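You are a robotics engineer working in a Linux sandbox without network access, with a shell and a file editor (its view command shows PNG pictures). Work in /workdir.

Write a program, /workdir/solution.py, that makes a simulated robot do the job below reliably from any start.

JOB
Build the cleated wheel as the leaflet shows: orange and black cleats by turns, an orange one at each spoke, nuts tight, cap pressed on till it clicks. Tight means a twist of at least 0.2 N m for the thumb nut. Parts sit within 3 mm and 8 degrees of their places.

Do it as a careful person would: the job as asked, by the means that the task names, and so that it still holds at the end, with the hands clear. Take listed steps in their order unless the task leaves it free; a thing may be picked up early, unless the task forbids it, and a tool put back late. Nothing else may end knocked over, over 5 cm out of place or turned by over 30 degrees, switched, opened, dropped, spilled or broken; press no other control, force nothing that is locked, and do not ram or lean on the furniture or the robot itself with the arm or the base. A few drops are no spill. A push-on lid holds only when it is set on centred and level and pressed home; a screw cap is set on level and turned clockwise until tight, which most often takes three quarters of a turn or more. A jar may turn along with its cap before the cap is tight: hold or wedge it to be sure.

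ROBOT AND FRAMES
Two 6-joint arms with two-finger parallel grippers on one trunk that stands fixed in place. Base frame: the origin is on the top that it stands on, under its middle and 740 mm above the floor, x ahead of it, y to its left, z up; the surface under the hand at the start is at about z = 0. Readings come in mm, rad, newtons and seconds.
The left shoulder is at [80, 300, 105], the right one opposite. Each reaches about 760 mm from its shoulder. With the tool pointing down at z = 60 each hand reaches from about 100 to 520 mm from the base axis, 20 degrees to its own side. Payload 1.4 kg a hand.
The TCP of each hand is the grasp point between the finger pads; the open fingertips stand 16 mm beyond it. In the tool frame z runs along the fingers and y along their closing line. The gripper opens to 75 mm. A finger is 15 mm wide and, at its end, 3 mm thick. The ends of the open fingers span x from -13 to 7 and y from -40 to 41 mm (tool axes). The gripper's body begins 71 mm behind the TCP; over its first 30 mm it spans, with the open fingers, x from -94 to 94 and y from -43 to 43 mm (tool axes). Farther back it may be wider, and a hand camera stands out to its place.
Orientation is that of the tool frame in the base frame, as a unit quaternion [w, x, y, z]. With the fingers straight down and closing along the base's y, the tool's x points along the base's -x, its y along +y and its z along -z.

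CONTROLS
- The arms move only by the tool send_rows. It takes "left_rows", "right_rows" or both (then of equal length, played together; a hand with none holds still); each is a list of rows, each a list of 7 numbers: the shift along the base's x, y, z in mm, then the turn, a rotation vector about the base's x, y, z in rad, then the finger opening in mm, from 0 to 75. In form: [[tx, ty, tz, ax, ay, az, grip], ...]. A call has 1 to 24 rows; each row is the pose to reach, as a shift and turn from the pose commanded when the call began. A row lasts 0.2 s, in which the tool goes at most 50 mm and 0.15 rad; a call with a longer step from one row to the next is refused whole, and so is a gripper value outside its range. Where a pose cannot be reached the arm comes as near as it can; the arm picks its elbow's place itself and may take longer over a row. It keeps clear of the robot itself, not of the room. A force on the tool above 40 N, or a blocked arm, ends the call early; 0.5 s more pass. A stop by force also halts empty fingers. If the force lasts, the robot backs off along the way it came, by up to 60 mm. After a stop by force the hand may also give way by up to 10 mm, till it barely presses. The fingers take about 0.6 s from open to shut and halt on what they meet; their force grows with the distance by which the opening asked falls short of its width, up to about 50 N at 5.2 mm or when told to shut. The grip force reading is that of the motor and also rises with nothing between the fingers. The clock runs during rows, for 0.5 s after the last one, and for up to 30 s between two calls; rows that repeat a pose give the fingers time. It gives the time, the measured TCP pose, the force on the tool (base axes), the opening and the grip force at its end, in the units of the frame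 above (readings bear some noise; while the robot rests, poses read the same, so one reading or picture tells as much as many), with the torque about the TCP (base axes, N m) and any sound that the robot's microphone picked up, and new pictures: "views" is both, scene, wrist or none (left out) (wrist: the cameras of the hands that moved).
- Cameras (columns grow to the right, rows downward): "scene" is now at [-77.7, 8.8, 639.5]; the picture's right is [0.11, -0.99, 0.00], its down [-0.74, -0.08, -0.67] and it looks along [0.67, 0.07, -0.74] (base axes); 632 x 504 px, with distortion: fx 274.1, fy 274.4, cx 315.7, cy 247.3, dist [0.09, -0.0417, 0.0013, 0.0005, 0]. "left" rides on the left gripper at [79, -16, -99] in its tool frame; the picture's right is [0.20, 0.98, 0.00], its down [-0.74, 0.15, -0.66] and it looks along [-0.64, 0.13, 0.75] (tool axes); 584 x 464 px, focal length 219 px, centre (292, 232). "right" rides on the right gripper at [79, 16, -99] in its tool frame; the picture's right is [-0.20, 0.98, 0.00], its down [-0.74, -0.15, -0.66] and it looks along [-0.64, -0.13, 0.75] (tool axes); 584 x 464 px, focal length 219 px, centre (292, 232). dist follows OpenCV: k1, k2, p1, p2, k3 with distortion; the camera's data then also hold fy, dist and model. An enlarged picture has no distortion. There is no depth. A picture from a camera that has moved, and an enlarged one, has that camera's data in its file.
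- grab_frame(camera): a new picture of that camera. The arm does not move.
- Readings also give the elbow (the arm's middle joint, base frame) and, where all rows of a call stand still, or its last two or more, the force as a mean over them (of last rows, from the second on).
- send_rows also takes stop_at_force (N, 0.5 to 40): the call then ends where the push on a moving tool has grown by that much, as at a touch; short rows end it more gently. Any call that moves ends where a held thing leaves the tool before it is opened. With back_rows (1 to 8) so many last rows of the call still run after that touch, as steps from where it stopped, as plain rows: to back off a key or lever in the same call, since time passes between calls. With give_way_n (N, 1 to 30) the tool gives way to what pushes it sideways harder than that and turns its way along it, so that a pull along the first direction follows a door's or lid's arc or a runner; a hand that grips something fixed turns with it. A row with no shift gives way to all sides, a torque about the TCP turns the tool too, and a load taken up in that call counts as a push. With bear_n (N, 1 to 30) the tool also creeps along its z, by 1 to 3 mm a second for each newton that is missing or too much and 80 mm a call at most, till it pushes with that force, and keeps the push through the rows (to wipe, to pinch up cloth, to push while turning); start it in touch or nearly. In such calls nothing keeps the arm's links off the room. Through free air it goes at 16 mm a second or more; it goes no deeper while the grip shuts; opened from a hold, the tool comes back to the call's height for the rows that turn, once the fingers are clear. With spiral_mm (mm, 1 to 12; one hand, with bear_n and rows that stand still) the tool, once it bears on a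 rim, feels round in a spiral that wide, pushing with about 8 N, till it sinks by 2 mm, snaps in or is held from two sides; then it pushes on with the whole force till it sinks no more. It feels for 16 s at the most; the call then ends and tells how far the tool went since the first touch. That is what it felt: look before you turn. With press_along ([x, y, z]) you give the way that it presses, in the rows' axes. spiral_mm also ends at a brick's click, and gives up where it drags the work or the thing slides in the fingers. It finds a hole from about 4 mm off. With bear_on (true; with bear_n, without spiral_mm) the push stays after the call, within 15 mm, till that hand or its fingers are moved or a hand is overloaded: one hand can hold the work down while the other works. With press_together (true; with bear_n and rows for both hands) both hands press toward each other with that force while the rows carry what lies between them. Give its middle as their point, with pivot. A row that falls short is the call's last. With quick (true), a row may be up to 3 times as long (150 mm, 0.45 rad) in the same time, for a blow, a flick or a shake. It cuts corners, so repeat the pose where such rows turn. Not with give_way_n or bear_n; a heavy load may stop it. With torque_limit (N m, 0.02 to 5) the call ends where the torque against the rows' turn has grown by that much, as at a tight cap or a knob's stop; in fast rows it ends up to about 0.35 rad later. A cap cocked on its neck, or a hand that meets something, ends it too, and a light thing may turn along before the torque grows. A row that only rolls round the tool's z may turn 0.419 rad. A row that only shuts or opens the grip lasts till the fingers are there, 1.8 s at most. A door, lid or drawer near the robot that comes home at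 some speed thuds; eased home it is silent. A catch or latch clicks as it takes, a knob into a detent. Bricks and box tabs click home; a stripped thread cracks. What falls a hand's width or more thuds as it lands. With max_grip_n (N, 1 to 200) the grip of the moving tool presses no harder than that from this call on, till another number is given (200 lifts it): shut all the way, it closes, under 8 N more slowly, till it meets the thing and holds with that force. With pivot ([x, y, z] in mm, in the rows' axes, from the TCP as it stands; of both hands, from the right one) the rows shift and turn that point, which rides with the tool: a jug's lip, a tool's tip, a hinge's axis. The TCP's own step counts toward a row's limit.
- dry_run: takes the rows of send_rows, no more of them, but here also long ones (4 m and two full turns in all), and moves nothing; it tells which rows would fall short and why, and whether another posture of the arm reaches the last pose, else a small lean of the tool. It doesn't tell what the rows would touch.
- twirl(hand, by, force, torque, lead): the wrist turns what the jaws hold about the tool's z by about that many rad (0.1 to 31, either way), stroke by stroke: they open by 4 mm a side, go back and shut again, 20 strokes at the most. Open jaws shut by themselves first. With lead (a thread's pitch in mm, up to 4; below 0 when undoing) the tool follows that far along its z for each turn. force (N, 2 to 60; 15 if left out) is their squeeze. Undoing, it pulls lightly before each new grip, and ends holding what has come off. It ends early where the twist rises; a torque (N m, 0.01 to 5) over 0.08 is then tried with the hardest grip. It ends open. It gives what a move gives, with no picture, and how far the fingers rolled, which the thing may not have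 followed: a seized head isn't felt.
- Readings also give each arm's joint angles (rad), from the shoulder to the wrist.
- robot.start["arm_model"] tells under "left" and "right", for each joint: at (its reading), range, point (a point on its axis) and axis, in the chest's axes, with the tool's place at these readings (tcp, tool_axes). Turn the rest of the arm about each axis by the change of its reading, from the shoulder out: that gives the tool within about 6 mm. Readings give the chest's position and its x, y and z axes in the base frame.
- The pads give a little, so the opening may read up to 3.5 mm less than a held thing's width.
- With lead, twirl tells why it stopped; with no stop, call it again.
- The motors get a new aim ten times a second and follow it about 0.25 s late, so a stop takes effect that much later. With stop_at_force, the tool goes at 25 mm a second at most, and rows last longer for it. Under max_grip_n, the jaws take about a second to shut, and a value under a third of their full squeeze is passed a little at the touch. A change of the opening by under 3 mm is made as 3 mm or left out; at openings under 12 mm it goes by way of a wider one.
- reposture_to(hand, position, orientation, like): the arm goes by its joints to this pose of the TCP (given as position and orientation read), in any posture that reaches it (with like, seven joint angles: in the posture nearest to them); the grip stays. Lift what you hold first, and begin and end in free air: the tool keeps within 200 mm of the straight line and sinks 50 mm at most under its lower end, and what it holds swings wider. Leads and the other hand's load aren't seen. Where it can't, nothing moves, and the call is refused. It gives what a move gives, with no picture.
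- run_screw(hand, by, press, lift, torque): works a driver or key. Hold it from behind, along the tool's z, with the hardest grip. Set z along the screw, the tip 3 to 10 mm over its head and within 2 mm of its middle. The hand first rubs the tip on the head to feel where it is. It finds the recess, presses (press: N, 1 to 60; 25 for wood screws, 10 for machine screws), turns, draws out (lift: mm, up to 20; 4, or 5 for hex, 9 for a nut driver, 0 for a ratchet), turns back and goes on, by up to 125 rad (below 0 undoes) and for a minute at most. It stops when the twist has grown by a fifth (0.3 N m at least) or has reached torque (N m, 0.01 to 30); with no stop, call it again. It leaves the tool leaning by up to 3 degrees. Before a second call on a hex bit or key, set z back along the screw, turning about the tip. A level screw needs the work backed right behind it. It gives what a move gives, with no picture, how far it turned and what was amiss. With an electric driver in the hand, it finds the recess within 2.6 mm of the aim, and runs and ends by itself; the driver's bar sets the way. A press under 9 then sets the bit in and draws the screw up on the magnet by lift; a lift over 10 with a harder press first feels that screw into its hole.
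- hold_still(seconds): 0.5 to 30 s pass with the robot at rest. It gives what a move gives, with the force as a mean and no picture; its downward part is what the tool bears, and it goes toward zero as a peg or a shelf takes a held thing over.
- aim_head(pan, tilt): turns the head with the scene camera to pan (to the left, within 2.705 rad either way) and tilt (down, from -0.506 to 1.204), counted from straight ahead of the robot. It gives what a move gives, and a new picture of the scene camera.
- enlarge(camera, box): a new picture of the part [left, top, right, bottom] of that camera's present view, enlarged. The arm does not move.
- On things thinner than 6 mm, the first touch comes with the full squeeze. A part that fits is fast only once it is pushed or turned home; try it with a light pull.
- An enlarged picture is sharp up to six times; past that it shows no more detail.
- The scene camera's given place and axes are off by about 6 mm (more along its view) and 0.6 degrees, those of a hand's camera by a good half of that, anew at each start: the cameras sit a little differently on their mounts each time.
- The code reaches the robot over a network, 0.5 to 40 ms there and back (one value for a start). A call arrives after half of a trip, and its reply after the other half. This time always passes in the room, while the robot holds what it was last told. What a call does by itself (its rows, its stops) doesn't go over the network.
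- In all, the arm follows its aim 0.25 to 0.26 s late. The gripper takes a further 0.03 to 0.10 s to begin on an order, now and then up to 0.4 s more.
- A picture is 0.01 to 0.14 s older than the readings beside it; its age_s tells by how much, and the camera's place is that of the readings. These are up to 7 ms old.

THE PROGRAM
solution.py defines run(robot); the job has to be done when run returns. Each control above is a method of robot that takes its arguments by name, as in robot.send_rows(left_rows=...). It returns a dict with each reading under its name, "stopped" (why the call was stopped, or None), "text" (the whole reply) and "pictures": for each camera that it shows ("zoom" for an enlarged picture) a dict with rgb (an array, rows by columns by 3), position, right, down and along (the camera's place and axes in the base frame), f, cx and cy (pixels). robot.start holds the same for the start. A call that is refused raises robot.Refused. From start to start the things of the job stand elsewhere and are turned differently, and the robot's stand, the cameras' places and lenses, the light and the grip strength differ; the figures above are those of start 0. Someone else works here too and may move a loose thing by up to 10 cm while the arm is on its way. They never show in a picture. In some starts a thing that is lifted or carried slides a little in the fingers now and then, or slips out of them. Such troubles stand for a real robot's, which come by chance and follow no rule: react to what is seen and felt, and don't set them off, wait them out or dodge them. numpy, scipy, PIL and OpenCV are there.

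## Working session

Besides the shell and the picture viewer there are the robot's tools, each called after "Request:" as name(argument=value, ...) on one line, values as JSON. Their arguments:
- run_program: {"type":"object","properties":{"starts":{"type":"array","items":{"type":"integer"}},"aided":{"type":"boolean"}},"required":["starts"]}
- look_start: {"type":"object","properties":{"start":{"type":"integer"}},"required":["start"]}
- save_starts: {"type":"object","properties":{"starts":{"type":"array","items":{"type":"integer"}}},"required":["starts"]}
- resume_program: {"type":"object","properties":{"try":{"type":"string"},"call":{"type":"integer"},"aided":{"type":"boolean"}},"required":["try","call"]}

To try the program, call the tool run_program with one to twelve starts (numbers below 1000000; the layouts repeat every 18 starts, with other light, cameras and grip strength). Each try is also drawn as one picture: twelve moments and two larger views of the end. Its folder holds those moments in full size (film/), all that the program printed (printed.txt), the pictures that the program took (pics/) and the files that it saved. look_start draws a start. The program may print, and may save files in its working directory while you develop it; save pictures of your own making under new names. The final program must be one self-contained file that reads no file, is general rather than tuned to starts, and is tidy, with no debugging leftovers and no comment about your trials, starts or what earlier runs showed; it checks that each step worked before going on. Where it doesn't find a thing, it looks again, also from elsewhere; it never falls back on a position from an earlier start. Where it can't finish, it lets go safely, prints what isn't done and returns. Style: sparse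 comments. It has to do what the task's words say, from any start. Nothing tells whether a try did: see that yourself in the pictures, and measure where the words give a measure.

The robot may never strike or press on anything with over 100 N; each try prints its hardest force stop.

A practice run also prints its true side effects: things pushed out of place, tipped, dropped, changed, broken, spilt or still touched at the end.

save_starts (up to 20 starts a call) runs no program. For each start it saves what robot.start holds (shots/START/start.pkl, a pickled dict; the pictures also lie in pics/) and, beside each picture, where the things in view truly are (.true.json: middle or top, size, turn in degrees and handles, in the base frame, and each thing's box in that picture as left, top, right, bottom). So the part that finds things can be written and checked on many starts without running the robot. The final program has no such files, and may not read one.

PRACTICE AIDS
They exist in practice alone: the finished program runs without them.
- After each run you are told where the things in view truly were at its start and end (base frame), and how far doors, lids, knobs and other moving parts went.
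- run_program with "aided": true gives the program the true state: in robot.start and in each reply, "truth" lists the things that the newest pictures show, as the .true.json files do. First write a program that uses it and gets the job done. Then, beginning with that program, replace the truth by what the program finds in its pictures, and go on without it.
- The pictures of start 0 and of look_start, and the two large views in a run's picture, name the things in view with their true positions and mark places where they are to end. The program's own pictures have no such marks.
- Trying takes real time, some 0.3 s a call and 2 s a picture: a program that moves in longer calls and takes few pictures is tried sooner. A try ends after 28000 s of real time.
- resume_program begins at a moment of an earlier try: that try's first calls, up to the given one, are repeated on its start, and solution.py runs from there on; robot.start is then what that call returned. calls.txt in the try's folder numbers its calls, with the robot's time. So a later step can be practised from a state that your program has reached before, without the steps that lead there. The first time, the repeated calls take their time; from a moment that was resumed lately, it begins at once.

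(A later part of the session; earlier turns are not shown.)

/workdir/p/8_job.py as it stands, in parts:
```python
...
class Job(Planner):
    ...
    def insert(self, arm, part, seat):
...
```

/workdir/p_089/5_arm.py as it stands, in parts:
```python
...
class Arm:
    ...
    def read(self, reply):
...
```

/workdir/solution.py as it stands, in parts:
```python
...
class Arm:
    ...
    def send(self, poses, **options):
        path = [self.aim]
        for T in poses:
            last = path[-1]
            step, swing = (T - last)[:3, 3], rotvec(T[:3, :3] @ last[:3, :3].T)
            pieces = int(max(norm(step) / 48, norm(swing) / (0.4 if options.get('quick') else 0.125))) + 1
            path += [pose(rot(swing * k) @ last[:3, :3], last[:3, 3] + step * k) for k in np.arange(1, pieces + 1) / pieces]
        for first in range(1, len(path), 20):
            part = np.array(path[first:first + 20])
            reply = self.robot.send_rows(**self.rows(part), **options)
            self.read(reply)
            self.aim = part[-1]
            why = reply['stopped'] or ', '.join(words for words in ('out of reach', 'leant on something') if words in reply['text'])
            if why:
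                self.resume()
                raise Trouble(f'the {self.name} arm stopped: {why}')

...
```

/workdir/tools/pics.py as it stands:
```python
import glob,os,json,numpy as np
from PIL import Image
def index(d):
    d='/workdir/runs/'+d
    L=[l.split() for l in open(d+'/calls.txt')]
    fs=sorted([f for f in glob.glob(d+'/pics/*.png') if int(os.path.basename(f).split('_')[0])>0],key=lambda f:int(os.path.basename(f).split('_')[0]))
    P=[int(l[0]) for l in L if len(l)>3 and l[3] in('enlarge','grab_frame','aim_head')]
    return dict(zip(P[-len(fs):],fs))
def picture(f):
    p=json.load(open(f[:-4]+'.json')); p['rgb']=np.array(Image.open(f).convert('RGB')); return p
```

Request:
run_program(starts=[400,401,402,403,404,405,406,407,408,409,410,411])

```text
start 400: the program ran to its end; ended at 1137 s after 1147 calls; force stops 0; side effects: none; picture: runs/094_start400/film.png
truly, at the start (base frame, mm): wheel drum middle [221.0, 220.0, 23.0], turned -67.0 degrees; tall cleat middle [275.0, -174.0, 27.0], turned -90.0 degrees; low cleat middle [276.0, -274.0, 27.0], turned -90.0 degrees; tall cleat middle [275.0, -224.0, 27.0], turned -90.0 degrees; low cleat middle [276.0, -324.0, 27.0], turned -90.0 degrees; tall cleat middle [325.0, -174.0, 27.0], turned -90.0 degrees; low cleat middle [326.0, -274.0, 27.0], turned -90.0 degrees; tall cleat middle [325.0, -224.0, 27.0], turned -90.0 degrees; low cleat middle [326.0, -324.0, 27.0], turned -90.0 degrees; tall cleat middle [375.0, -174.0, 27.0], turned -90.0 degrees; low cleat middle [376.0, -274.0, 27.0], turned -90.0 degrees; tall cleat middle [375.0, -224.0, 27.0], turned -90.0 degrees; low cleat middle [376.0, -324.0, 27.0], turned -90.0 degrees; clamp plate middle [389.0,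 468.0, 8.0], turned -85.0 degrees; flanged bearing middle [261.0, 370.0, 11.0], turned -98.0 degrees; thumb nut middle [302.0, -457.0, 13.0], turned -59.0 degrees
truly, at the end (base frame, mm): wheel drum middle [275.0, -74.0, 58.0], turned 150.0 degrees; tall cleat middle [197.0, -75.0, 58.0], turned -180.0 degrees; low cleat middle [210.0, -112.0, 58.0], turned -150.0 degrees; tall cleat middle [236.0, -7.0, 58.0], turned 117.0 degrees; low cleat middle [274.0, 1.0, 58.0], turned 93.0 degrees; tall cleat middle [314.0, -142.0, 58.0], turned -60.0 degrees; low cleat middle [340.0, -112.0, 58.0], turned -28.0 degrees; tall cleat middle [353.0, -75.0, 58.0], turned 0.0 degrees; low cleat middle [340.0, -37.0, 58.0], turned 31.0 degrees; tall cleat middle [236.0, -142.0, 58.0], turned -120.0 degrees; low cleat middle [275.0, -149.0, 58.0], turned -90.0 degrees; tall cleat middle [314.0, -7.0, 58.0], turned 59.0 degrees; low cleat middle [209.0, -37.0, 58.0], turned 151.0 degrees; clamp plate middle [275.0, -75.0, 89.0], turned 150.0 degrees; flanged bearing middle [275.0, -75.0, 96.0], turned 126.0 degrees; thumb nut middle [299.0, -33.0, 98.0], turned 179.0 degrees
The wheel is built.

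start 401: the program ran to its end; ended at 1066 s after 1078 calls; force stops 0; side effects: none; picture: runs/094_start401/film.png
truly, at the start (base frame, mm): wheel drum middle [120.0, -107.0, 23.0], turned -15.0 degrees; tall cleat middle [413.0, -284.0, 27.0], turned -62.0 degrees; low cleat middle [460.0, -372.0, 27.0], turned -62.0 degrees; tall cleat middle [436.0, -328.0, 27.0], turned -62.0 degrees; low cleat middle [484.0, -416.0, 27.0], turned -62.0 degrees; tall cleat middle [457.0, -260.0, 27.0], turned -62.0 degrees; low cleat middle [504.0, -348.0, 27.0], turned -62.0 degrees; tall cleat middle [480.0, -304.0, 27.0], turned -62.0 degrees; low cleat middle [528.0, -392.0, 27.0], turned -62.0 degrees; tall cleat middle [501.0, -237.0, 27.0], turned -62.0 degrees; low cleat middle [548.0, -325.0, 27.0], turned -62.0 degrees; tall cleat middle [524.0, -281.0, 27.0], turned -62.0 degrees; low cleat middle [572.0, -369.0, 27.0], turned -62.0 degrees; clamp plate middle [-72.0, 185.0, 8.0], turned -53.0 degrees; flanged bearing middle [45.0, 103.0, 11.0], turned -65.0 degrees; thumb nut middle [546.0, -497.0, 13.0], turned -46.0 degrees
truly, at the end (base frame, mm): wheel drum middle [318.0, -211.0, 58.0], turned -45.0 degrees; tall cleat middle [298.0, -136.0, 58.0], turned 104.0 degrees; low cleat middle [265.0, -158.0, 58.0], turned 134.0 degrees; tall cleat middle [338.0, -287.0, 58.0], turned -75.0 degrees; low cleat middle [391.0, -192.0, 58.0], turned 12.0 degrees; tall cleat middle [374.0, -156.0, 58.0], turned 45.0 degrees; low cleat middle [371.0, -265.0, 58.0], turned -47.0 degrees; tall cleat middle [394.0, -232.0, 58.0], turned -15.0 degrees; low cleat middle [338.0, -138.0, 58.0], turned 75.0 degrees; tall cleat middle [242.0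, -191.0, 58.0], turned 165.0 degrees; low cleat middle [246.0, -231.0, 58.0], turned -165.0 degrees; tall cleat middle [263.0, -267.0, 58.0], turned -135.0 degrees; low cleat middle [298.0, -284.0, 58.0], turned -105.0 degrees; clamp plate middle [318.0, -212.0, 89.0], turned 75.0 degrees; flanged bearing middle [318.0, -212.0, 96.0], turned -146.0 degrees; thumb nut middle [284.0, -246.0, 98.0], turned -41.0 degrees
The wheel is built.

start 402: the program ran to its end; ended at 1239 s after 1227 calls; force stops 1, the hardest at 61 N; side effects: none; picture: runs/094_start402/film.png
truly, at the start (base frame, mm): wheel drum middle [285.0, 212.0, 23.0], turned -89.0 degrees; tall cleat middle [228.0, -182.0, 27.0], turned -97.0 degrees; low cleat middle [217.0, -281.0, 27.0], turned -97.0 degrees; tall cleat middle [222.0, -231.0, 27.0], turned -97.0 degrees; low cleat middle [211.0, -331.0, 27.0], turned -97.0 degrees; tall cleat middle [278.0, -188.0, 27.0], turned -97.0 degrees; low cleat middle [266.0, -287.0, 27.0], turned -97.0 degrees; tall cleat middle [272.0, -237.0, 27.0], turned -97.0 degrees; low cleat middle [260.0, -337.0, 27.0], turned -97.0 degrees; tall cleat middle [328.0, -193.0, 27.0], turned -97.0 degrees; low cleat middle [316.0, -293.0, 27.0], turned -97.0 degrees; tall cleat middle [322.0, -243.0, 27.0], turned -97.0 degrees; low cleat middle [310.0, -342.0, 27.0], turned -97.0 degrees; clamp plate middle [225.0, 431.0, 8.0], turned -141.0 degrees; flanged bearing middle [416.0, 301.0, 11.0], turned -115.0 degrees; thumb nut middle [336.0, -429.0, 13.0], turned -93.0 degrees
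truly, at the end (base frame, mm): wheel drum middle [275.0, -75.0, 58.0], turned -90.0 degrees; tall cleat middle [353.0, -76.0, 58.0], turned -1.0 degrees; low cleat middle [275.0, -151.0, 58.0], turned -90.0 degrees; tall cleat middle [314.0, -143.0, 58.0], turned -58.0 degrees; low cleat middle [209.0, -38.0, 58.0], turned 150.0 degrees; tall cleat middle [196.0, -75.0, 58.0], turned 180.0 degrees; low cleat middle [340.0, -113.0, 58.0], turned -30.0 degrees; tall cleat middle [236.0, -143.0, 58.0], turned -120.0 degrees; low cleat middle [340.0, -38.0, 58.0], turned 31.0 degrees; tall cleat middle [314.0, -7.0, 58.0], turned 60.0 degrees; low cleat middle [210.0, -113.0, 58.0], turned -150.0 degrees; tall cleat middle [236.0, -8.0, 58.0], turned 120.0 degrees; low cleat middle [275.0, 0.0, 58.0], turned 87.0 degrees; clamp plate middle [275.0, -76.0, 89.0], turned 150.0 degrees; flanged bearing middle [275.0, -75.0, 96.0], turned 156.0 degrees; thumb nut middle [299.0, -33.0, 98.0], turned 104.0 degrees
The wheel is built.

start 403: the program ran to its end; ended at 1691 s after 1736 calls; force stops 0; side effects: none; picture: runs/094_start403/film.png
truly, at the start (base frame, mm): wheel drum middle [236.0, 235.0, 23.0], turned -90.0 degrees; tall cleat middle [157.0, -214.0, 27.0], turned -75.0 degrees; low cleat middle [184.0, -310.0, 27.0], turned -75.0 degrees; tall cleat middle [171.0, -262.0, 27.0], turned -75.0 degrees; low cleat middle [197.0, -358.0, 27.0], turned -75.0 degrees; tall cleat middle [206.0, -200.0, 27.0], turned -75.0 degrees; low cleat middle [232.0, -297.0, 27.0], turned -75.0 degrees; tall cleat middle [219.0, -249.0, 27.0], turned -75.0 degrees; low cleat middle [245.0, -345.0, 27.0], turned -75.0 degrees; tall cleat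 middle [254.0, -187.0, 27.0], turned -75.0 degrees; low cleat middle [280.0, -284.0, 27.0], turned -75.0 degrees; tall cleat middle [267.0, -235.0, 27.0], turned -75.0 degrees; low cleat middle [294.0, -332.0, 27.0], turned -75.0 degrees; clamp plate middle [319.0, 447.0, 8.0], turned -125.0 degrees; flanged bearing middle [470.0, 357.0, 11.0], turned -97.0 degrees; thumb nut middle [402.0, -359.0, 13.0], turned -128.0 degrees
truly, at the end (base frame, mm): wheel drum middle [275.0, -75.0, 58.0], turned -90.0 degrees; tall cleat middle [235.0, -143.0, 58.0], turned -121.0 degrees; low cleat middle [340.0, -38.0, 58.0], turned 31.0 degrees; tall cleat middle [353.0, -75.0, 58.0], turned 1.0 degrees; low cleat middle [210.0, -37.0, 58.0], turned 149.0 degrees; tall cleat middle [236.0, -7.0, 58.0], turned 120.0 degrees; low cleat middle [275.0, 0.0, 58.0], turned 90.0 degrees; tall cleat middle [196.0, -75.0, 58.0], turned 180.0 degrees; low cleat middle [340.0, -113.0, 58.0], turned -30.0 degrees; tall cleat middle [314.0, -143.0, 58.0], turned -60.0 degrees; low cleat middle [210.0, -112.0, 58.0], turned -151.0 degrees; tall cleat middle [314.0, -8.0, 58.0], turned 60.0 degrees; low cleat middle [274.0, -150.0, 58.0], turned -91.0 degrees; clamp plate middle [274.0, -75.0, 89.0], turned 150.0 degrees; flanged bearing middle [275.0, -75.0, 96.0], turned -162.0 degrees; thumb nut middle [299.0, -117.0, 98.0], turned -169.0 degrees
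The wheel is built.

start 404: the program ran to its end; ended at 1407 s after 1347 calls; force stops 0; side effects: none; picture: runs/094_start404/film.png
truly, at the start (base frame, mm): wheel drum middle [223.0, 218.0, 23.0], turned -88.0 degrees; tall cleat middle [205.0, -206.0, 27.0], turned -89.0 degrees; low cleat middle [206.0, -306.0, 27.0], turned -89.0 degrees; tall cleat middle [205.0, -256.0, 27.0], turned -89.0 degrees; low cleat middle [206.0, -356.0, 27.0], turned -89.0 degrees; tall cleat middle [255.0, -206.0, 27.0], turned -89.0 degrees; low cleat middle [256.0, -306.0, 27.0], turned -89.0 degrees; tall cleat middle [255.0, -256.0, 27.0], turned -89.0 degrees; low cleat middle [256.0, -356.0, 27.0], turned -89.0 degrees; tall cleat middle [305.0, -205.0, 27.0], turned -89.0 degrees; low cleat middle [306.0, -305.0, 27.0], turned -89.0 degrees; tall cleat middle [305.0, -255.0, 27.0], turned -89.0 degrees; low cleat middle [306.0, -355.0, 27.0], turned -89.0 degrees; clamp plate middle [389.0, 438.0, 8.0], turned -83.0 degrees; flanged bearing middle [448.0, 328.0, 11.0], turned -118.0 degrees; thumb nut middle [385.0, -366.0, 13.0], turned -56.0 degrees
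truly, at the end (base frame, mm): wheel drum middle [275.0, -75.0, 58.0], turned 150.0 degrees; tall cleat middle [197.0, -75.0, 58.0], turned 180.0 degrees; low cleat middle [340.0, -37.0, 58.0], turned 31.0 degrees; tall cleat middle [236.0, -143.0, 58.0], turned -120.0 degrees; low cleat middle [210.0, -37.0, 58.0], turned 149.0 degrees; tall cleat middle [354.0, -75.0, 58.0], turned 0.0 degrees; low cleat middle [275.0, -150.0, 58.0], turned -91.0 degrees; tall cleat middle [315.0, -8.0, 58.0], turned 58.0 degrees; low cleat middle [275.0, 0.0, 58.0], turned 90.0 degrees; tall cleat middle [314.0, -143.0, 58.0], turned -61.0 degrees; low cleat middle [210.0, -113.0, 58.0], turned -150.0 degrees; tall cleat middle [236.0, -7.0, 58.0], turned 120.0 degrees; low cleat middle [340.0, -113.0, 58.0], turned -31.0 degrees; clamp plate middle [274.0, -75.0, 89.0], turned 150.0 degrees; flanged bearing middle [275.0, -75.0, 96.0], turned -161.0 degrees; thumb nut middle [299.0, -117.0, 98.0], turned -11.0 degrees
The wheel is built.

start 405: the program ran to its end; ended at 1248 s after 1271 calls; force stops 0; side effects: none; picture: runs/094_start405/film.png
truly, at the start (base frame, mm): wheel drum middle [182.0, -127.0, 23.0], turned -108.0 degrees; tall cleat middle [147.0, -453.0, 27.0], turned -81.0 degrees; low cleat middle [162.0, -552.0, 27.0], turned -81.0 degrees; tall cleat middle [154.0, -503.0, 27.0], turned -81.0 degrees; low cleat middle [170.0, -601.0, 27.0], turned -81.0 degrees; tall cleat middle [196.0, -446.0, 27.0], turned -81.0 degrees; low cleat middle [211.0, -544.0, 27.0], turned -81.0 degrees; tall cleat middle [204.0, -495.0, 27.0], turned -81.0 degrees; low cleat middle [219.0, -594.0, 27.0], turned -81.0 degrees; tall cleat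 middle [245.0, -438.0, 27.0], turned -81.0 degrees; low cleat middle [261.0, -537.0, 27.0], turned -81.0 degrees; tall cleat middle [253.0, -487.0, 27.0], turned -81.0 degrees; low cleat middle [268.0, -586.0, 27.0], turned -81.0 degrees; clamp plate middle [217.0, 96.0, 8.0], turned -145.0 degrees; flanged bearing middle [426.0, 27.0, 11.0], turned -102.0 degrees; thumb nut middle [90.0, -549.0, 13.0], turned -91.0 degrees
truly, at the end (base frame, mm): wheel drum middle [225.0, -325.0, 58.0], turned -90.0 degrees; tall cleat middle [186.0, -257.0, 58.0], turned 123.0 degrees; low cleat middle [225.0, -250.0, 58.0], turned 89.0 degrees; tall cleat middle [303.0, -326.0, 58.0], turned 0.0 degrees; low cleat middle [290.0, -363.0, 58.0], turned -29.0 degrees; tall cleat middle [264.0, -258.0, 58.0], turned 57.0 degrees; low cleat middle [224.0, -400.0, 58.0], turned -88.0 degrees; tall cleat middle [185.0, -393.0, 58.0], turned -120.0 degrees; low cleat middle [290.0, -288.0, 58.0], turned 30.0 degrees; tall cleat middle [146.0, -325.0, 58.0], turned 180.0 degrees; low cleat middle [159.0, -362.0, 58.0], turned -151.0 degrees; tall cleat middle [264.0, -393.0, 58.0], turned -60.0 degrees; low cleat middle [160.0, -287.0, 58.0], turned 150.0 degrees; clamp plate middle [225.0, -325.0, 89.0], turned 150.0 degrees; flanged bearing middle [225.0, -325.0, 96.0], turned 178.0 degrees; thumb nut middle [177.0, -325.0, 98.0], turned -76.0 degrees
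The wheel is built.

start 406: the program ran to its end; ended at 1799 s after 1664 calls; force stops 0; side effects: none; picture: runs/094_start406/film.png
truly, at the start (base frame, mm): wheel drum middle [224.0, 233.0, 23.0], turned -63.0 degrees; tall cleat middle [208.0, -198.0, 27.0], turned -93.0 degrees; low cleat middle [204.0, -297.0, 27.0], turned -93.0 degrees; tall cleat middle [206.0, -248.0, 27.0], turned -93.0 degrees; low cleat middle [201.0, -347.0, 27.0], turned -93.0 degrees; tall cleat middle [258.0, -200.0, 27.0], turned -93.0 degrees; low cleat middle [254.0, -300.0, 27.0], turned -93.0 degrees; tall cleat middle [256.0, -250.0, 27.0], turned -93.0 degrees; low cleat middle [251.0, -350.0, 27.0], turned -93.0 degrees; tall cleat middle [308.0, -202.0, 27.0], turned -93.0 degrees; low cleat middle [303.0, -302.0, 27.0], turned -93.0 degrees; tall cleat middle [306.0, -252.0, 27.0], turned -93.0 degrees; low cleat middle [301.0, -352.0, 27.0], turned -93.0 degrees; clamp plate middle [404.0, 432.0, 8.0], turned -94.0 degrees; flanged bearing middle [483.0, 243.0, 11.0], turned -86.0 degrees; thumb nut middle [301.0, -458.0, 13.0], turned -109.0 degrees
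truly, at the end (base frame, mm): wheel drum middle [275.0, -75.0, 58.0], turned 150.0 degrees; tall cleat middle [236.0, -143.0, 58.0], turned -120.0 degrees; low cleat middle [211.0, -113.0, 58.0], turned -150.0 degrees; tall cleat middle [197.0, -75.0, 58.0], turned -180.0 degrees; low cleat middle [210.0, -38.0, 58.0], turned 150.0 degrees; tall cleat middle [354.0, -74.0, 58.0], turned 3.0 degrees; low cleat middle [276.0, -150.0, 58.0], turned -91.0 degrees; tall cleat middle [314.0, -7.0, 58.0], turned 63.0 degrees; low cleat middle [340.0, -37.0, 58.0], turned 30.0 degrees; tall cleat middle [315.0, -143.0, 58.0], turned -60.0 degrees; low cleat middle [340.0, -112.0, 58.0], turned -32.0 degrees; tall cleat middle [236.0, -7.0, 58.0], turned 120.0 degrees; low cleat middle [275.0, 0.0, 58.0], turned 90.0 degrees; clamp plate middle [275.0, -75.0, 89.0], turned 150.0 degrees; flanged bearing middle [275.0, -75.0, 96.0], turned 173.0 degrees; thumb nut middle [299.0, -33.0, 98.0], turned -43.0 degrees
The wheel is built.

start 407: the program ran to its end; ended at 1164 s after 1168 calls; force stops 0; side effects: none; picture: runs/094_start407/film.png
truly, at the start (base frame, mm): wheel drum middle [159.0, -49.0, 23.0], turned -41.0 degrees; tall cleat middle [399.0, -300.0, 27.0], turned -38.0 degrees; low cleat middle [478.0, -362.0, 27.0], turned -38.0 degrees; tall cleat middle [438.0, -331.0, 27.0], turned -38.0 degrees; low cleat middle [517.0, -393.0, 27.0], turned -38.0 degrees; tall cleat middle [430.0, -261.0, 27.0], turned -38.0 degrees; low cleat middle [509.0, -323.0, 27.0], turned -38.0 degrees; tall cleat middle [469.0, -292.0, 27.0], turned -38.0 degrees; low cleat middle [548.0, -354.0, 27.0], turned -38.0 degrees; tall cleat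 middle [461.0, -221.0, 27.0], turned -38.0 degrees; low cleat middle [540.0, -283.0, 27.0], turned -38.0 degrees; tall cleat middle [500.0, -252.0, 27.0], turned -38.0 degrees; low cleat middle [579.0, -314.0, 27.0], turned -38.0 degrees; clamp plate middle [-102.0, 150.0, 8.0], turned -91.0 degrees; flanged bearing middle [70.0, 55.0, 11.0], turned -39.0 degrees; thumb nut middle [460.0, -444.0, 13.0], turned -58.0 degrees
truly, at the end (base frame, mm): wheel drum middle [319.0, -212.0, 58.0], turned -165.0 degrees; tall cleat middle [264.0, -268.0, 58.0], turned -132.0 degrees; low cleat middle [300.0, -285.0, 58.0], turned -105.0 degrees; tall cleat middle [243.0, -192.0, 58.0], turned 165.0 degrees; low cleat middle [265.0, -160.0, 58.0], turned 137.0 degrees; tall cleat middle [339.0, -288.0, 58.0], turned -73.0 degrees; low cleat middle [338.0, -139.0, 58.0], turned 75.0 degrees; tall cleat middle [298.0, -137.0, 58.0], turned 105.0 degrees; low cleat middle [246.0, -232.0, 58.0], turned -161.0 degrees; tall cleat middle [374.0, -157.0, 58.0], turned 40.0 degrees; low cleat middle [372.0, -265.0, 58.0], turned -43.0 degrees; tall cleat middle [394.0, -232.0, 58.0], turned -15.0 degrees; low cleat middle [392.0, -193.0, 58.0], turned 15.0 degrees; clamp plate middle [318.0, -212.0, 89.0], turned -165.0 degrees; flanged bearing middle [318.0, -212.0, 96.0], turned 164.0 degrees; thumb nut middle [284.0, -246.0, 98.0], turned 26.0 degrees
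The wheel is built.

start 408: the program ran to its end; ended at 1210 s after 1241 calls; force stops 0; side effects: none; picture: runs/094_start408/film.png
truly, at the start (base frame, mm): wheel drum middle [229.0, 211.0, 23.0], turned -86.0 degrees; tall cleat middle [156.0, -224.0, 27.0], turned -66.0 degrees; low cleat middle [196.0, -316.0, 27.0], turned -66.0 degrees; tall cleat middle [176.0, -270.0, 27.0], turned -66.0 degrees; low cleat middle [216.0, -361.0, 27.0], turned -66.0 degrees; tall cleat middle [202.0, -204.0, 27.0], turned -66.0 degrees; low cleat middle [242.0, -295.0, 27.0], turned -66.0 degrees; tall cleat middle [222.0, -250.0, 27.0], turned -66.0 degrees; low cleat middle [262.0, -341.0, 27.0], turned -66.0 degrees; tall cleat middle [247.0, -184.0, 27.0], turned -66.0 degrees; low cleat middle [288.0, -275.0, 27.0], turned -66.0 degrees; tall cleat middle [267.0, -230.0, 27.0], turned -66.0 degrees; low cleat middle [308.0, -321.0, 27.0], turned -66.0 degrees; clamp plate middle [195.0, 391.0, 8.0], turned -89.0 degrees; flanged bearing middle [513.0, 319.0, 11.0], turned -73.0 degrees; thumb nut middle [436.0, -327.0, 13.0], turned -74.0 degrees
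truly, at the end (base frame, mm): wheel drum middle [275.0, -75.0, 58.0], turned 150.0 degrees; tall cleat middle [314.0, -143.0, 58.0], turned -60.0 degrees; low cleat middle [210.0, -38.0, 58.0], turned 149.0 degrees; tall cleat middle [353.0, -75.0, 58.0], turned 0.0 degrees; low cleat middle [339.0, -38.0, 58.0], turned 30.0 degrees; tall cleat middle [236.0, -143.0, 58.0], turned -119.0 degrees; low cleat middle [210.0, -113.0, 58.0], turned -150.0 degrees; tall cleat middle [196.0, -75.0, 58.0], turned -180.0 degrees; low cleat middle [274.0, 0.0, 58.0], turned 90.0 degrees; tall cleat middle [236.0, -8.0, 58.0], turned 120.0 degrees; low cleat middle [275.0, -150.0, 58.0], turned -90.0 degrees; tall cleat middle [314.0, -7.0, 58.0], turned 60.0 degrees; low cleat middle [340.0, -113.0, 58.0], turned -30.0 degrees; clamp plate middle [275.0, -75.0, 89.0], turned 150.0 degrees; flanged bearing middle [275.0, -75.0, 96.0], turned -147.0 degrees; thumb nut middle [299.0, -117.0, 98.0], turned 167.0 degrees
The wheel is built.

start 409: the program ran to its end; ended at 1286 s after 1265 calls; force stops 0; side effects: none; picture: runs/094_start409/film.png
truly, at the start (base frame, mm): wheel drum middle [170.0, -80.0, 23.0], turned -58.0 degrees; tall cleat middle [169.0, -440.0, 27.0], turned -94.0 degrees; low cleat middle [162.0, -539.0, 27.0], turned -94.0 degrees; tall cleat middle [166.0, -489.0, 27.0], turned -94.0 degrees; low cleat middle [158.0, -589.0, 27.0], turned -94.0 degrees; tall cleat middle [219.0, -443.0, 27.0], turned -94.0 degrees; low cleat middle [212.0, -543.0, 27.0], turned -94.0 degrees; tall cleat middle [215.0, -493.0, 27.0], turned -94.0 degrees; low cleat middle [208.0, -593.0, 27.0], turned -94.0 degrees; tall cleat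 middle [269.0, -447.0, 27.0], turned -94.0 degrees; low cleat middle [262.0, -547.0, 27.0], turned -94.0 degrees; tall cleat middle [265.0, -497.0, 27.0], turned -94.0 degrees; low cleat middle [258.0, -597.0, 27.0], turned -94.0 degrees; clamp plate middle [192.0, 146.0, 8.0], turned -96.0 degrees; flanged bearing middle [472.0, 44.0, 11.0], turned -63.0 degrees; thumb nut middle [216.0, -661.0, 13.0], turned -76.0 degrees
truly, at the end (base frame, mm): wheel drum middle [225.0, -325.0, 58.0], turned -90.0 degrees; tall cleat middle [186.0, -257.0, 58.0], turned 121.0 degrees; low cleat middle [291.0, -287.0, 58.0], turned 29.0 degrees; tall cleat middle [265.0, -257.0, 58.0], turned 58.0 degrees; low cleat middle [160.0, -286.0, 58.0], turned 150.0 degrees; tall cleat middle [147.0, -324.0, 58.0], turned 179.0 degrees; low cleat middle [160.0, -362.0, 58.0], turned -151.0 degrees; tall cleat middle [304.0, -325.0, 58.0], turned 0.0 degrees; low cleat middle [225.0, -400.0, 58.0], turned -90.0 degrees; tall cleat middle [264.0, -393.0, 58.0], turned -61.0 degrees; low cleat middle [226.0, -250.0, 58.0], turned 90.0 degrees; tall cleat middle [186.0, -392.0, 58.0], turned -120.0 degrees; low cleat middle [290.0, -362.0, 58.0], turned -31.0 degrees; clamp plate middle [225.0, -325.0, 89.0], turned -90.0 degrees; flanged bearing middle [225.0, -325.0, 96.0], turned -145.0 degrees; thumb nut middle [249.0, -367.0, 98.0], turned 58.0 degrees
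The wheel is built.

start 410: the program ran to its end; ended at 1165 s after 1170 calls; force stops 0; side effects: none; picture: runs/094_start410/film.png
truly, at the start (base frame, mm): wheel drum middle [290.0, 248.0, 23.0], turned -96.0 degrees; tall cleat middle [277.0, -177.0, 27.0], turned -85.0 degrees; low cleat middle [285.0, -277.0, 27.0], turned -85.0 degrees; tall cleat middle [281.0, -227.0, 27.0], turned -85.0 degrees; low cleat middle [289.0, -327.0, 27.0], turned -85.0 degrees; tall cleat middle [327.0, -173.0, 27.0], turned -85.0 degrees; low cleat middle [335.0, -273.0, 27.0], turned -85.0 degrees; tall cleat middle [331.0, -223.0, 27.0], turned -85.0 degrees; low cleat middle [339.0, -323.0, 27.0], turned -85.0 degrees; tall cleat middle [377.0, -169.0, 27.0], turned -85.0 degrees; low cleat middle [385.0, -269.0, 27.0], turned -85.0 degrees; tall cleat middle [381.0, -219.0, 27.0], turned -85.0 degrees; low cleat middle [389.0, -319.0, 27.0], turned -85.0 degrees; clamp plate middle [215.0, 434.0, 8.0], turned -102.0 degrees; flanged bearing middle [400.0, 321.0, 11.0], turned -67.0 degrees; thumb nut middle [193.0, -338.0, 13.0], turned -56.0 degrees
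truly, at the end (base frame, mm): wheel drum middle [275.0, -75.0, 58.0], turned -90.0 degrees; tall cleat middle [197.0, -76.0, 58.0], turned -180.0 degrees; low cleat middle [210.0, -113.0, 58.0], turned -150.0 degrees; tall cleat middle [237.0, -144.0, 58.0], turned -120.0 degrees; low cleat middle [340.0, -37.0, 58.0], turned 30.0 degrees; tall cleat middle [315.0, -143.0, 58.0], turned -60.0 degrees; low cleat middle [275.0, -151.0, 58.0], turned -91.0 degrees; tall cleat middle [236.0, -8.0, 58.0], turned 121.0 degrees; low cleat middle [275.0, 0.0, 58.0], turned 91.0 degrees; tall cleat middle [354.0, -75.0, 58.0], turned 0.0 degrees; low cleat middle [210.0, -38.0, 58.0], turned 150.0 degrees; tall cleat middle [314.0, -7.0, 58.0], turned 60.0 degrees; low cleat middle [341.0, -113.0, 58.0], turned -30.0 degrees; clamp plate middle [275.0, -76.0, 89.0], turned 150.0 degrees; flanged bearing middle [275.0, -75.0, 96.0], turned -138.0 degrees; thumb nut middle [299.0, -117.0, 98.0], turned -149.0 degrees
The wheel is built.

start 411: the program ran to its end; ended at 1116 s after 1155 calls; force stops 0; side effects: none; picture: runs/094_start411/film.png
truly, at the start (base frame, mm): wheel drum middle [243.0, 217.0, 23.0], turned -96.0 degrees; tall cleat middle [319.0, -204.0, 27.0], turned -94.0 degrees; low cleat middle [311.0, -304.0, 27.0], turned -94.0 degrees; tall cleat middle [315.0, -254.0, 27.0], turned -94.0 degrees; low cleat middle [307.0, -354.0, 27.0], turned -94.0 degrees; tall cleat middle [369.0, -208.0, 27.0], turned -94.0 degrees; low cleat middle [361.0, -308.0, 27.0], turned -94.0 degrees; tall cleat middle [365.0, -258.0, 27.0], turned -94.0 degrees; low cleat middle [357.0, -358.0, 27.0], turned -94.0 degrees; tall cleat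 middle [419.0, -212.0, 27.0], turned -94.0 degrees; low cleat middle [411.0, -312.0, 27.0], turned -94.0 degrees; tall cleat middle [415.0, -262.0, 27.0], turned -94.0 degrees; low cleat middle [407.0, -362.0, 27.0], turned -94.0 degrees; clamp plate middle [427.0, 444.0, 8.0], turned -110.0 degrees; flanged bearing middle [384.0, 306.0, 11.0], turned -91.0 degrees; thumb nut middle [333.0, -425.0, 13.0], turned -94.0 degrees
truly, at the end (base frame, mm): wheel drum middle [275.0, -75.0, 58.0], turned -90.0 degrees; tall cleat middle [315.0, -143.0, 58.0], turned -60.0 degrees; low cleat middle [210.0, -113.0, 58.0], turned -149.0 degrees; tall cleat middle [235.0, -8.0, 58.0], turned 120.0 degrees; low cleat middle [340.0, -37.0, 58.0], turned 29.0 degrees; tall cleat middle [236.0, -143.0, 58.0], turned -120.0 degrees; low cleat middle [340.0, -112.0, 58.0], turned -30.0 degrees; tall cleat middle [353.0, -75.0, 58.0], turned -3.0 degrees; low cleat middle [274.0, 0.0, 58.0], turned 88.0 degrees; tall cleat middle [196.0, -76.0, 58.0], turned -180.0 degrees; low cleat middle [275.0, -150.0, 58.0], turned -92.0 degrees; tall cleat middle [314.0, -7.0, 58.0], turned 60.0 degrees; low cleat middle [209.0, -38.0, 58.0], turned 151.0 degrees; clamp plate middle [275.0, -76.0, 89.0], turned 150.0 degrees; flanged bearing middle [275.0, -75.0, 96.0], turned -156.0 degrees; thumb nut middle [227.0, -75.0, 98.0], turned -100.0 degrees
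The wheel is built.
```

```bash
cd /workdir && cp solution.py safe_094.py && rm -rf p_094 && cp -r p p_094; for r in runs/094_*; do echo $r reposture: $(grep reposture $r/calls.txt | awk '{printf "%s ",$1}') frames: $(grep grab_frame $r/calls.txt | awk '$1>80{printf "%s ",$1}'); done; n=$(grep reposture runs/094_start402/calls.txt | head -1 | awk '{print $1}'); sed -n "$((n-25)),$((n+6))p" runs/094_start402/calls.txt | sed 's/send_rows/S/; s/dry_run/D/; s/enlarge/E/; s/ s / /' | tr '\n' ';'
```

```text
runs/094_start400 reposture: frames:
runs/094_start401 reposture: frames:
runs/094_start402 reposture: 1139 frames:
runs/094_start403 reposture: 219 1143 frames: 225
runs/094_start404 reposture: 388 frames: 394 728
runs/094_start405 reposture: frames:
runs/094_start406 reposture: 900 953 1006 frames: 906 959 1012 1034 1074 1103 1335
runs/094_start407 reposture: frames:
runs/094_start408 reposture: 678 frames: 684
runs/094_start409 reposture: 690 1142 frames: 696
runs/094_start410 reposture: 750 frames:
runs/094_start411 reposture: frames:
1114 1149.2 S;1115 1150.5 S;1116 1151.9 S;1117 1153.2 S;1118 1154.5 S;1119 1155.9 S;1120 1157.2 S;1121 1158.5 S;1122 1159.9 S;1123 1159.9 D;1124 1161.2 S;1125 1161.2 D;1126 1162.6 S;1127 1162.6 D;1128 1163.9 S;1129 1164.0 D;1130 1165.7 S;1131 1165.7 D;1132 1167.0 S;1133 1167.1 D;1134 1168.4 S;1135 1168.4 D;1136 1170.3 S;1137 1170.4 D;1138 1172.6 S;1139 1173.3 reposture_to;1140 1174.7 S;1141 1174.7 D;1142 1176.4 S;1143 1176.4 E;1144 1176.5 E;1145 1176.7 E;
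```

```bash
cd /workdir && for r in runs/087_*; do grep -B9 "TROUBLE.*force" $r/log.txt | cut -c1-420 | sed "s/  */ /g; 1s|^|$r\n|"; done; grep -n -A6 "def pressed_at" p/2_shapes.py
```

```text
runs/087_start303
[1354] move right 1 [275. -76. 114.] err [-1. -3.5 5.9] [ -1. -15. -9. 19. 11. -10.] F [ 1.2 -0.9 28.1]
[1354] SINK 24 -0.9 [ 1.2 -0.9 28.1] 6
[1356] move right 1 [275. -76. 114.] err [-3.3 0.5 4.9] [ 3. -0. -18. 30. -8. 15.] F [-0.9 0.7 26.1]
[1356] SINK 24 -2.0 [-0.9 0.7 26.1] 5
[1358] move right 1 [275. -76. 113.] err [-3.8 -0.1 5.5] [ 3. -8. -11. 25. -7. 14.] F [-1.7 1.4 31.5]
[1358] SINK 27 -2.5 [-1.7 1.4 31.5] 5
[1360] move right 1 [275. -76. 113.] err [-1.6 -5.3 5. ] [ -3. -19. -2. 19. 14. -9.] F [ 0.3 -0.9 29.8]
[1360] SINK 27 -3.6 [ 0.3 -0.9 29.8] 4
[1362] send_rows ['stopped in row 8 (right hand): the force on the tool passed its limit at 44 N (the readings are from after the stop); the commanded pose is now the measured one'] stopped in row 8 (right hand): the force on the tool passed its limit at 44 N (the readings are from after the stop); the commanded pose is now the measured one
[1363] TROUBLE the right arm stopped: stopped in row 8 (right hand): the force on the tool passed its limit at 44 N (the readings are from after the stop); the commanded pose is now the measured one
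runs/087_start305
[1071] move right 1 [276. -76. 120.] err [-4.5 -0.9 5.9] [ 9. -8. -16. 29. -2. 6.] F [-3.7 1.4 26.7]
[1071] SINK 21 4.7 [-3.7 1.4 26.7] 7
[1073] move right 1 [276. -76. 120.] err [-4.5 -1. 5.8] [ 8. -9. -14. 29. -2. 5.] F [-3. 1.5 28.4]
[1073] SINK 24 4.5 [-3. 1.5 28.4] 7
[1075] move right 1 [276. -77. 120.] err [-0.5 -2.1 6.1] [ 2. -6. -16. 26. 10. -10.] F [-0.8 -0.7 27.7]
[1075] SINK 24 4.6 [-0.8 -0.7 27.7] 6
[1077] move right 1 [276. -76. 120.] err [-6.7 -1.3 5.9] [ 13. -13. -11. 28. -5. 23.] F [-2.8 1.2 27. ]
[1077] SINK 24 4.4 [-2.8 1.2 27. ] 5
[1079] send_rows ['stopped in row 8 (right hand): the force on the tool passed its limit at 47 N (the readings are from after the stop); the commanded pose is now the measured one'] stopped in row 8 (right hand): the force on the tool passed its limit at 47 N (the readings are from after the stop); the commanded pose is now the measured one
[1080] TROUBLE the right arm stopped: stopped in row 8 (right hand): the force on the tool passed its limit at 47 N (the readings are from after the stop); the commanded pose is now the measured one
runs/087_start310
[1089] move right 1 [276. -75. 120.] err [-3.1 -0.7 3.5] [ 1. -8. -3. 15. -7. 6.] F [ 0.7 -0.3 23.7]
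[1089] SINK 21 3.0 [ 0.7 -0.3 23.7] 7
[1091] move right 1 [276. -75. 118.] err [-3. -0.7 3.5] [ 0. -7. -5. 18. -7. 6.] F [ 1.4 -0.2 27.4]
[1091] SINK 24 0.5 [ 1.4 -0.2 27.4] 7
[1093] move right 1 [275. -75. 115.] err [-2.5 -3.8 5.4] [ -3. -18. -3. 18. 5. -11.] F [ 0.3 -1.7 24.6]
[1093] SINK 24 -0.2 [ 0.3 -1.7 24.6] 6
[1095] move right 1 [276. -75. 115.] err [-2.6 -3.9 4.7] [ -2. -15. -4. 21. 5. -7.] F [ 1. -3.2 30.5]
[1095] SINK 27 -1.5 [ 1. -3.2 30.5] 6
[1097] send_rows ['stopped in row 3 (right hand): the force on the tool passed its limit at 42 N (the readings are from after the stop); the commanded pose is now the measured one'] stopped in row 3 (right hand): the force on the tool passed its limit at 42 N (the readings are from after the stop); the commanded pose is now the measured one
[1098] TROUBLE the right arm stopped: stopped in row 3 (right hand): the force on the tool passed its limit at 42 N (the readings are from after the stop); the commanded pose is now the measured one
86:    def pressed_at(self, point, width):
87-        """Leaning fingertips touch with their outer corners."""
88-        yaws = angles(24)[:24 // self.turns]
89-        self.pushes.add(point, width, yaws, [0], TIP)
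90-        self.pushes.add(point, width, yaws, (12, 20, 30), TIP, edge=5.2, cost=0.5)
91-
92-    def lies(self, attitude):
```

```bash
cd /workdir && python3 - <<'E'
import sys; sys.path.insert(0,'tools')
from pics import index
import cv2,numpy as np
ims=[]
for r,c in(('094_start402',1139),('094_start403',1143),('094_start409',1142),('094_start410',750)):
    ix=index(r); ks=sorted(ix); b=[k for k in ks if k<c][-2:]+[k for k in ks if k>c][:3]
    row=[]
    for k in b:
        im=cv2.resize(cv2.imread(ix[k]),(300,238),interpolation=cv2.INTER_AREA); cv2.putText(im,f'{r[-3:]} {k}',(3,14),0,0.5,(0,255,255),1); row.append(im)
    ims.append(np.hstack(row))
cv2.imwrite('tmp/a.png',np.vstack(ims))
E
```

```text
(no output)
```

View /workdir/tmp/a.png

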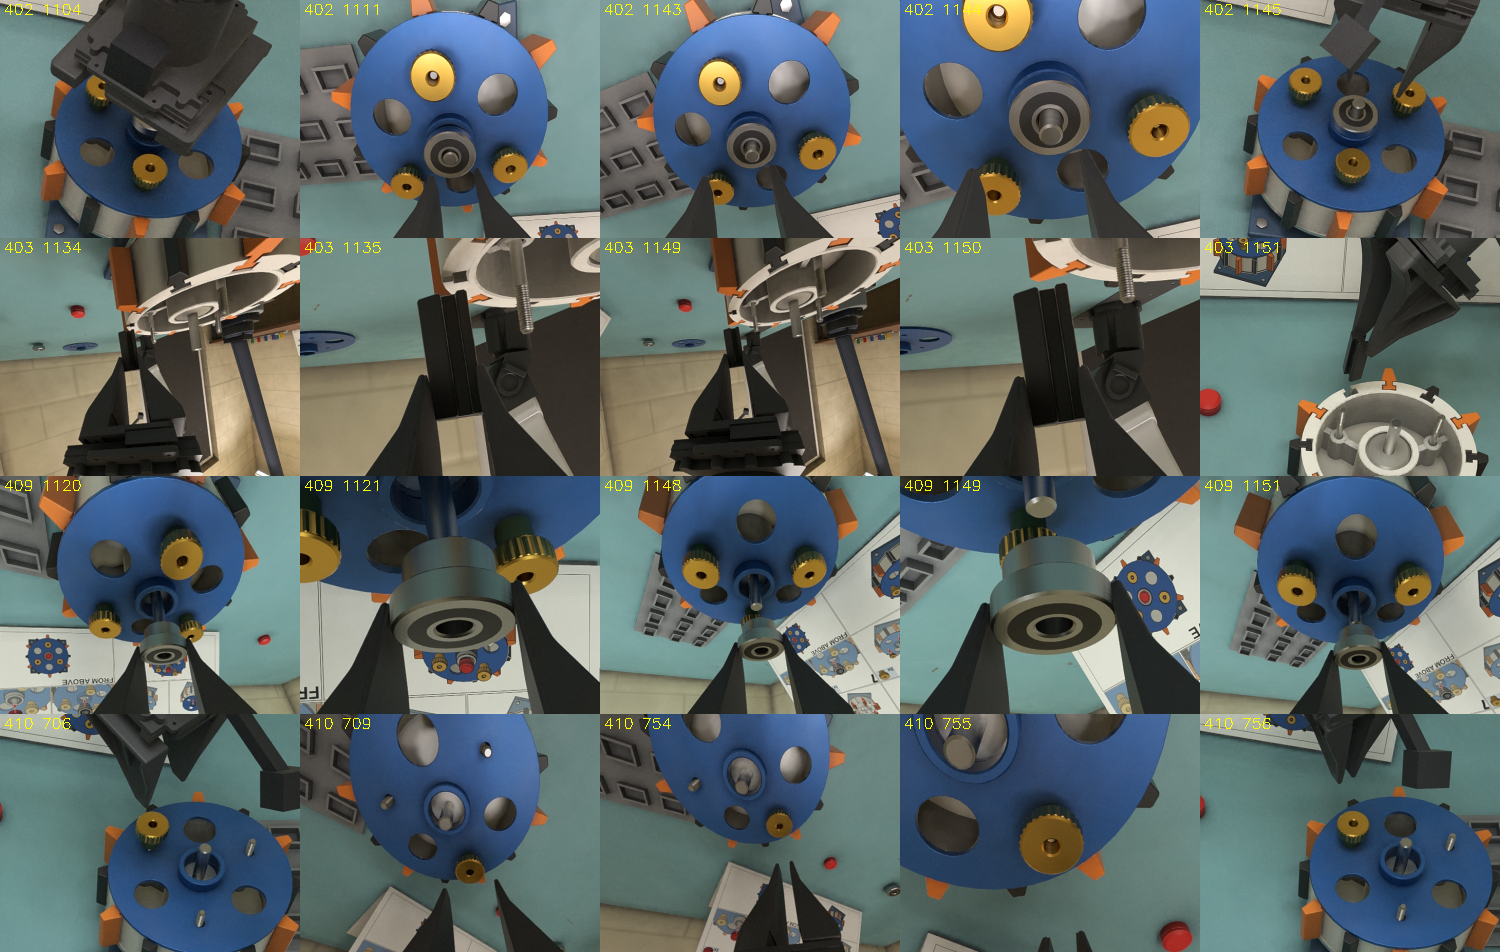

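```bash
cd /workdir && cat > tmp/pst.py <<'E'
import glob,re,sys,numpy as np
num=lambda s:[float(x) for x in re.findall(r'-?\d+\.?\d*(?:e-?\d+)?',s)]
for f in sorted(glob.glob('runs/*/log.txt')):
    if int(f[5:8])<int(sys.argv[1]): continue
    L=open(f).read().split('\n'); h0=None; cur=None; err=0
    for l in L:
        if 'PLAN ' in l:
            cur=dict(n=l.split()[2],h0=h0,s=[],call=l.split()[0],plan=l.split()[4:7]) if ('PLAN bearing' in l or 'PLAN cap' in l) else None
        elif 'PICK' in l: cur=None
        elif '  move' in l and cur is not None: err=np.hypot(*num(l.split('err')[1])[:2])
        elif 'SINK' in l and cur is not None:
            v=num(l); cur['s'].append((v[2],v[5],v[6],err))
        elif 'TROUBLE' in l and cur is not None: cur['t']='STOP'
        elif 'SEATED' in l:
            h0=num(l)[3]
            if cur and cur['s'] and cur['s'][0][2]>1:
                s=np.array(cur['s']); a=s[s[:,2]==s[0,2]]; b=s[s[:,0].argmin()]
                print(f[5:8],f[14:17],cur['call'],cur['n'][:4],*cur['plan'],f"h {cur['h0']:.1f} straight {a[-1,0]:.1f}@{a[-1,1]:.0f} e{a[:,3].max():.1f} twist {b[0]:.1f}@{b[1]:.0f} e{s[:,3].max():.1f} -> {h0:.1f}",cur.get('t',''))
            cur=None
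E
python3 tmp/pst.py 66
```

```text
067 119 [1066] bear right 0 0.0 h 0.2 straight -5.3@30 e2.7 twist -5.4@29 e4.5 -> 0.2 STOP
067 119 [1105] bear right 0 0.0 h 0.2 straight -5.0@31 e1.8 twist -5.2@28 e6.1 -> 0.1 
067 121 [1188] bear right 0 0.0 h 0.2 straight -3.1@30 e2.3 twist -3.5@32 e5.1 -> -0.0 
067 130 [1096] bear right 0 0.0 h 2.5 straight -6.8@30 e3.5 twist -7.3@32 e5.3 -> 0.2 
067 135 [1217] bear right 0 0.0 h 0.2 straight -2.2@33 e1.9 twist -2.5@29 e10.7 -> 0.1 
068 118 [1079] bear right 0 0.0 h 1.1 straight -5.3@28 e1.5 twist -5.9@31 e5.5 -> 0.4 
068 123 [1202] bear right 0 0.0 h 5.1 straight -2.7@29 e2.0 twist -4.2@31 e3.5 -> 0.0 STOP
068 124 [991] bear right 0 0.0 h 10.6 straight 2.4@30 e2.6 twist 1.5@30 e4.3 -> 10.8 
068 124 [1039] bear right 0 0.0 h 10.8 straight 2.2@28 e3.5 twist 1.6@32 e6.0 -> 10.7 
068 124 [1079] bear right 0 0.0 h 10.7 straight 2.5@28 e2.9 twist 1.5@32 e5.5 -> 10.8 
068 124 [1123] bear right 0 0.0 h 10.9 straight -7.6@28 e3.2 twist -8.5@33 e7.2 -> 0.1 
068 126 [1049] bear right 0 0.0 h 4.8 straight -5.0@29 e2.1 twist -6.0@30 e5.5 -> 0.2 
068 127 [1097] bear right 0 0.0 h 1.0 straight -7.4@29 e3.4 twist -8.1@32 e5.8 -> 0.3 
068 129 [1079] bear right 0 0.0 h 1.9 straight -6.1@28 e2.8 twist -7.1@31 e5.1 -> 0.0 
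070 126 [1998] bear right 0 0.0 h 10.1 straight -5.0@28 e2.1 twist -5.8@30 e5.7 -> 0.5 
071 120 [1330] bear right 0 0.0 h 10.3 straight 1.2@28 e3.2 twist -1.3@31 e6.0 -> 7.5 
071 120 [1366] bear right 0 0.0 h 7.5 straight -7.0@30 e2.1 twist -7.4@33 e4.4 -> 0.1 
071 132 [1085] bear right 0 0.0 h 5.8 straight -1.7@27 e2.6 twist -4.1@31 e4.7 -> 0.3 STOP
071 133 [1290] bear right 0 0.0 h 1.1 straight -5.8@27 e1.9 twist -7.0@34 e4.3 -> -0.0 
071 134 [1155] bear right 0 0.0 h 1.8 straight -6.3@30 e2.3 twist -7.4@29 e4.5 -> 0.3 
071 136 [1074] cap right 0 0.0 h 2.4 straight -7.3@29 e1.6 twist -7.4@32 e1.7 -> 0.3 
071 137 [1371] bear right 0 0.0 h 5.0 straight -0.4@28 e1.8 twist -5.1@29 e5.1 -> 0.1 
071 138 [1066] bear right 0 0.0 h 10.6 straight 3.2@30 e3.8 twist 3.0@30 e3.9 -> 10.1 
071 138 [1110] bear right 0 0.0 h 10.1 straight 3.3@30 e2.4 twist 2.9@34 e5.4 -> 10.3 
071 138 [1155] bear right 0 0.0 h 10.3 straight 3.4@28 e2.2 twist -7.2@32 e4.3 -> 0.4 
071 140 [1090] bear right 0 0.0 h 6.2 straight -1.8@31 e1.9 twist -6.5@33 e3.9 -> 0.5 
073 233 [1117] bear right 0 0.0 h 1.5 straight -5.6@30 e1.8 twist -6.1@34 e6.0 -> 0.1 
078 233 [1485] bear right 0 0.0 h 1.7 straight -5.2@30 e3.0 twist -5.6@33 e6.3 -> 0.5 
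079 242 [1564] bear right 0 0.0 h 11.2 straight 3.3@31 e2.8 twist 3.1@28 e4.4 -> 11.0 
079 242 [1603] bear right 0 0.0 h 11.0 straight 3.2@30 e2.7 twist 2.7@31 e5.1 -> 11.1 
079 242 [1639] bear right 0 0.0 h 11.1 straight 3.2@29 e2.4 twist 2.5@33 e4.5 -> 11.0 
079 242 [1682] bear right 0 0.0 h 10.7 straight 3.0@29 e2.2 twist 2.3@31 e5.7 -> 10.4 
079 242 [1722] bear right 0 0.0 h 10.4 straight -7.4@32 e2.3 twist -7.4@32 e4.1 -> 0.4 
079 246 [2196] bear right 0 0.0 h 3.6 straight -6.3@30 e4.0 twist -6.5@33 e6.1 -> 0.3 
083 242 [1558] bear right 0 0.0 h 10.9 straight 3.6@29 e2.2 twist 2.8@33 e2.2 -> 10.9 
083 242 [1604] bear right 0 0.0 h 10.9 straight 3.0@29 e1.6 twist 2.7@32 e3.0 -> 11.1 
083 242 [1653] bear right 0 0.0 h 11.1 straight 3.0@28 e2.5 twist 2.6@32 e3.0 -> 11.0 
083 242 [1708] bear right 0 0.0 h 10.7 straight -6.8@28 e2.4 twist -7.3@30 e4.4 -> 0.1 
084 124 [1001] bear right 0 0.0 h 10.3 straight 2.6@28 e2.5 twist 2.0@30 e4.1 -> 10.8 
084 124 [1050] bear right 0 0.0 h 10.8 straight 2.6@28 e2.6 twist 2.2@28 e4.4 -> 10.8 
084 124 [1099] bear right 0 0.0 h 10.8 straight 2.3@30 e3.4 twist 1.5@30 e5.3 -> 10.8 
084 124 [1156] bear right 0 0.0 h 10.9 straight -7.7@30 e1.6 twist -8.4@32 e6.4 -> 0.3 
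085 242 [1566] bear right 0 0.0 h 10.9 straight 3.2@30 e2.1 twist 2.7@31 e3.2 -> 10.7 
085 242 [1603] bear right 0 0.0 h 10.7 straight 2.9@32 e1.3 twist 2.3@31 e4.7 -> 10.7 
085 242 [1642] bear right 0 0.0 h 10.7 straight 3.6@28 e2.1 twist 2.9@31 e6.8 -> 10.4 
085 242 [1693] bear right 0 0.0 h 10.6 straight 4.6@29 e1.8 twist -7.4@30 e4.4 -> 0.4 
086 124 [993] bear right 0 0.0 h 10.9 straight 2.9@27 e3.1 twist 1.6@31 e5.8 -> 10.9 
086 124 [1038] bear right 0 0.0 h 10.9 straight 2.1@28 e2.6 twist -7.7@28 e11.7 -> 0.4 
087 300 [1161] bear right 0 0.0 h 1.1 straight -7.0@28 e2.7 twist -7.8@33 e4.0 -> 0.4 
087 302 [1094] bear right 0 0.0 h 4.1 straight -6.3@29 e2.9 twist -6.7@33 e5.1 -> -0.1 
087 303 [1325] bear right 0 0.0 h 7.1 straight 0.1@29 e2.1 twist -3.6@30 e5.5 -> 0.5 STOP
087 304 [1019] bear right 0 0.0 h 3.3 straight -4.7@27 e2.9 twist -7.8@30 e5.2 -> 0.5 
087 305 [1001] bear right 0 0.0 h 10.5 straight 4.3@31 e2.2 twist 4.1@31 e9.3 -> 10.5 
087 305 [1047] bear right 0 0.0 h 10.5 straight 4.7@28 e2.2 twist 4.4@27 e6.8 -> -0.1 STOP
087 306 [1154] bear right 0 0.0 h 1.9 straight -5.6@29 e2.0 twist -6.2@32 e5.1 -> 0.3 
087 307 [1047] bear right 0 0.0 h 6.4 straight -1.9@28 e3.0 twist -7.6@32 e5.0 -> 0.6 
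087 308 [1019] bear right 0 0.0 h 7.4 straight -6.5@29 e2.3 twist -6.8@32 e5.5 -> 0.0 
087 309 [1026] bear right 0 0.0 h 1.3 straight -6.8@30 e2.7 twist -7.4@33 e5.6 -> 0.2 
087 310 [1068] bear right 0 0.0 h 8.7 straight 1.4@27 e3.0 twist -1.5@30 e4.7 -> 0.3 STOP
090 314 [1155] bear right 0 0.0 h 1.5 straight -7.1@30 e2.9 twist -7.4@30 e4.3 -> -0.2 
091 314 [1203] bear right 0 0.0 h 1.6 straight -7.1@32 e1.9 twist -8.0@36 e3.7 -> 0.0 
093 329 [1131] bear right 0 0.0 h 2.4 straight -2.9@30 e1.1 twist -5.3@32 e7.1 -> 0.4 
```

```bash
cd /workdir && md5sum solution.py safe_094.py
```

```text
71d5a1d5bb0417cb294bf17b4ac952c6  solution.py
71d5a1d5bb0417cb294bf17b4ac952c6  safe_094.py
```

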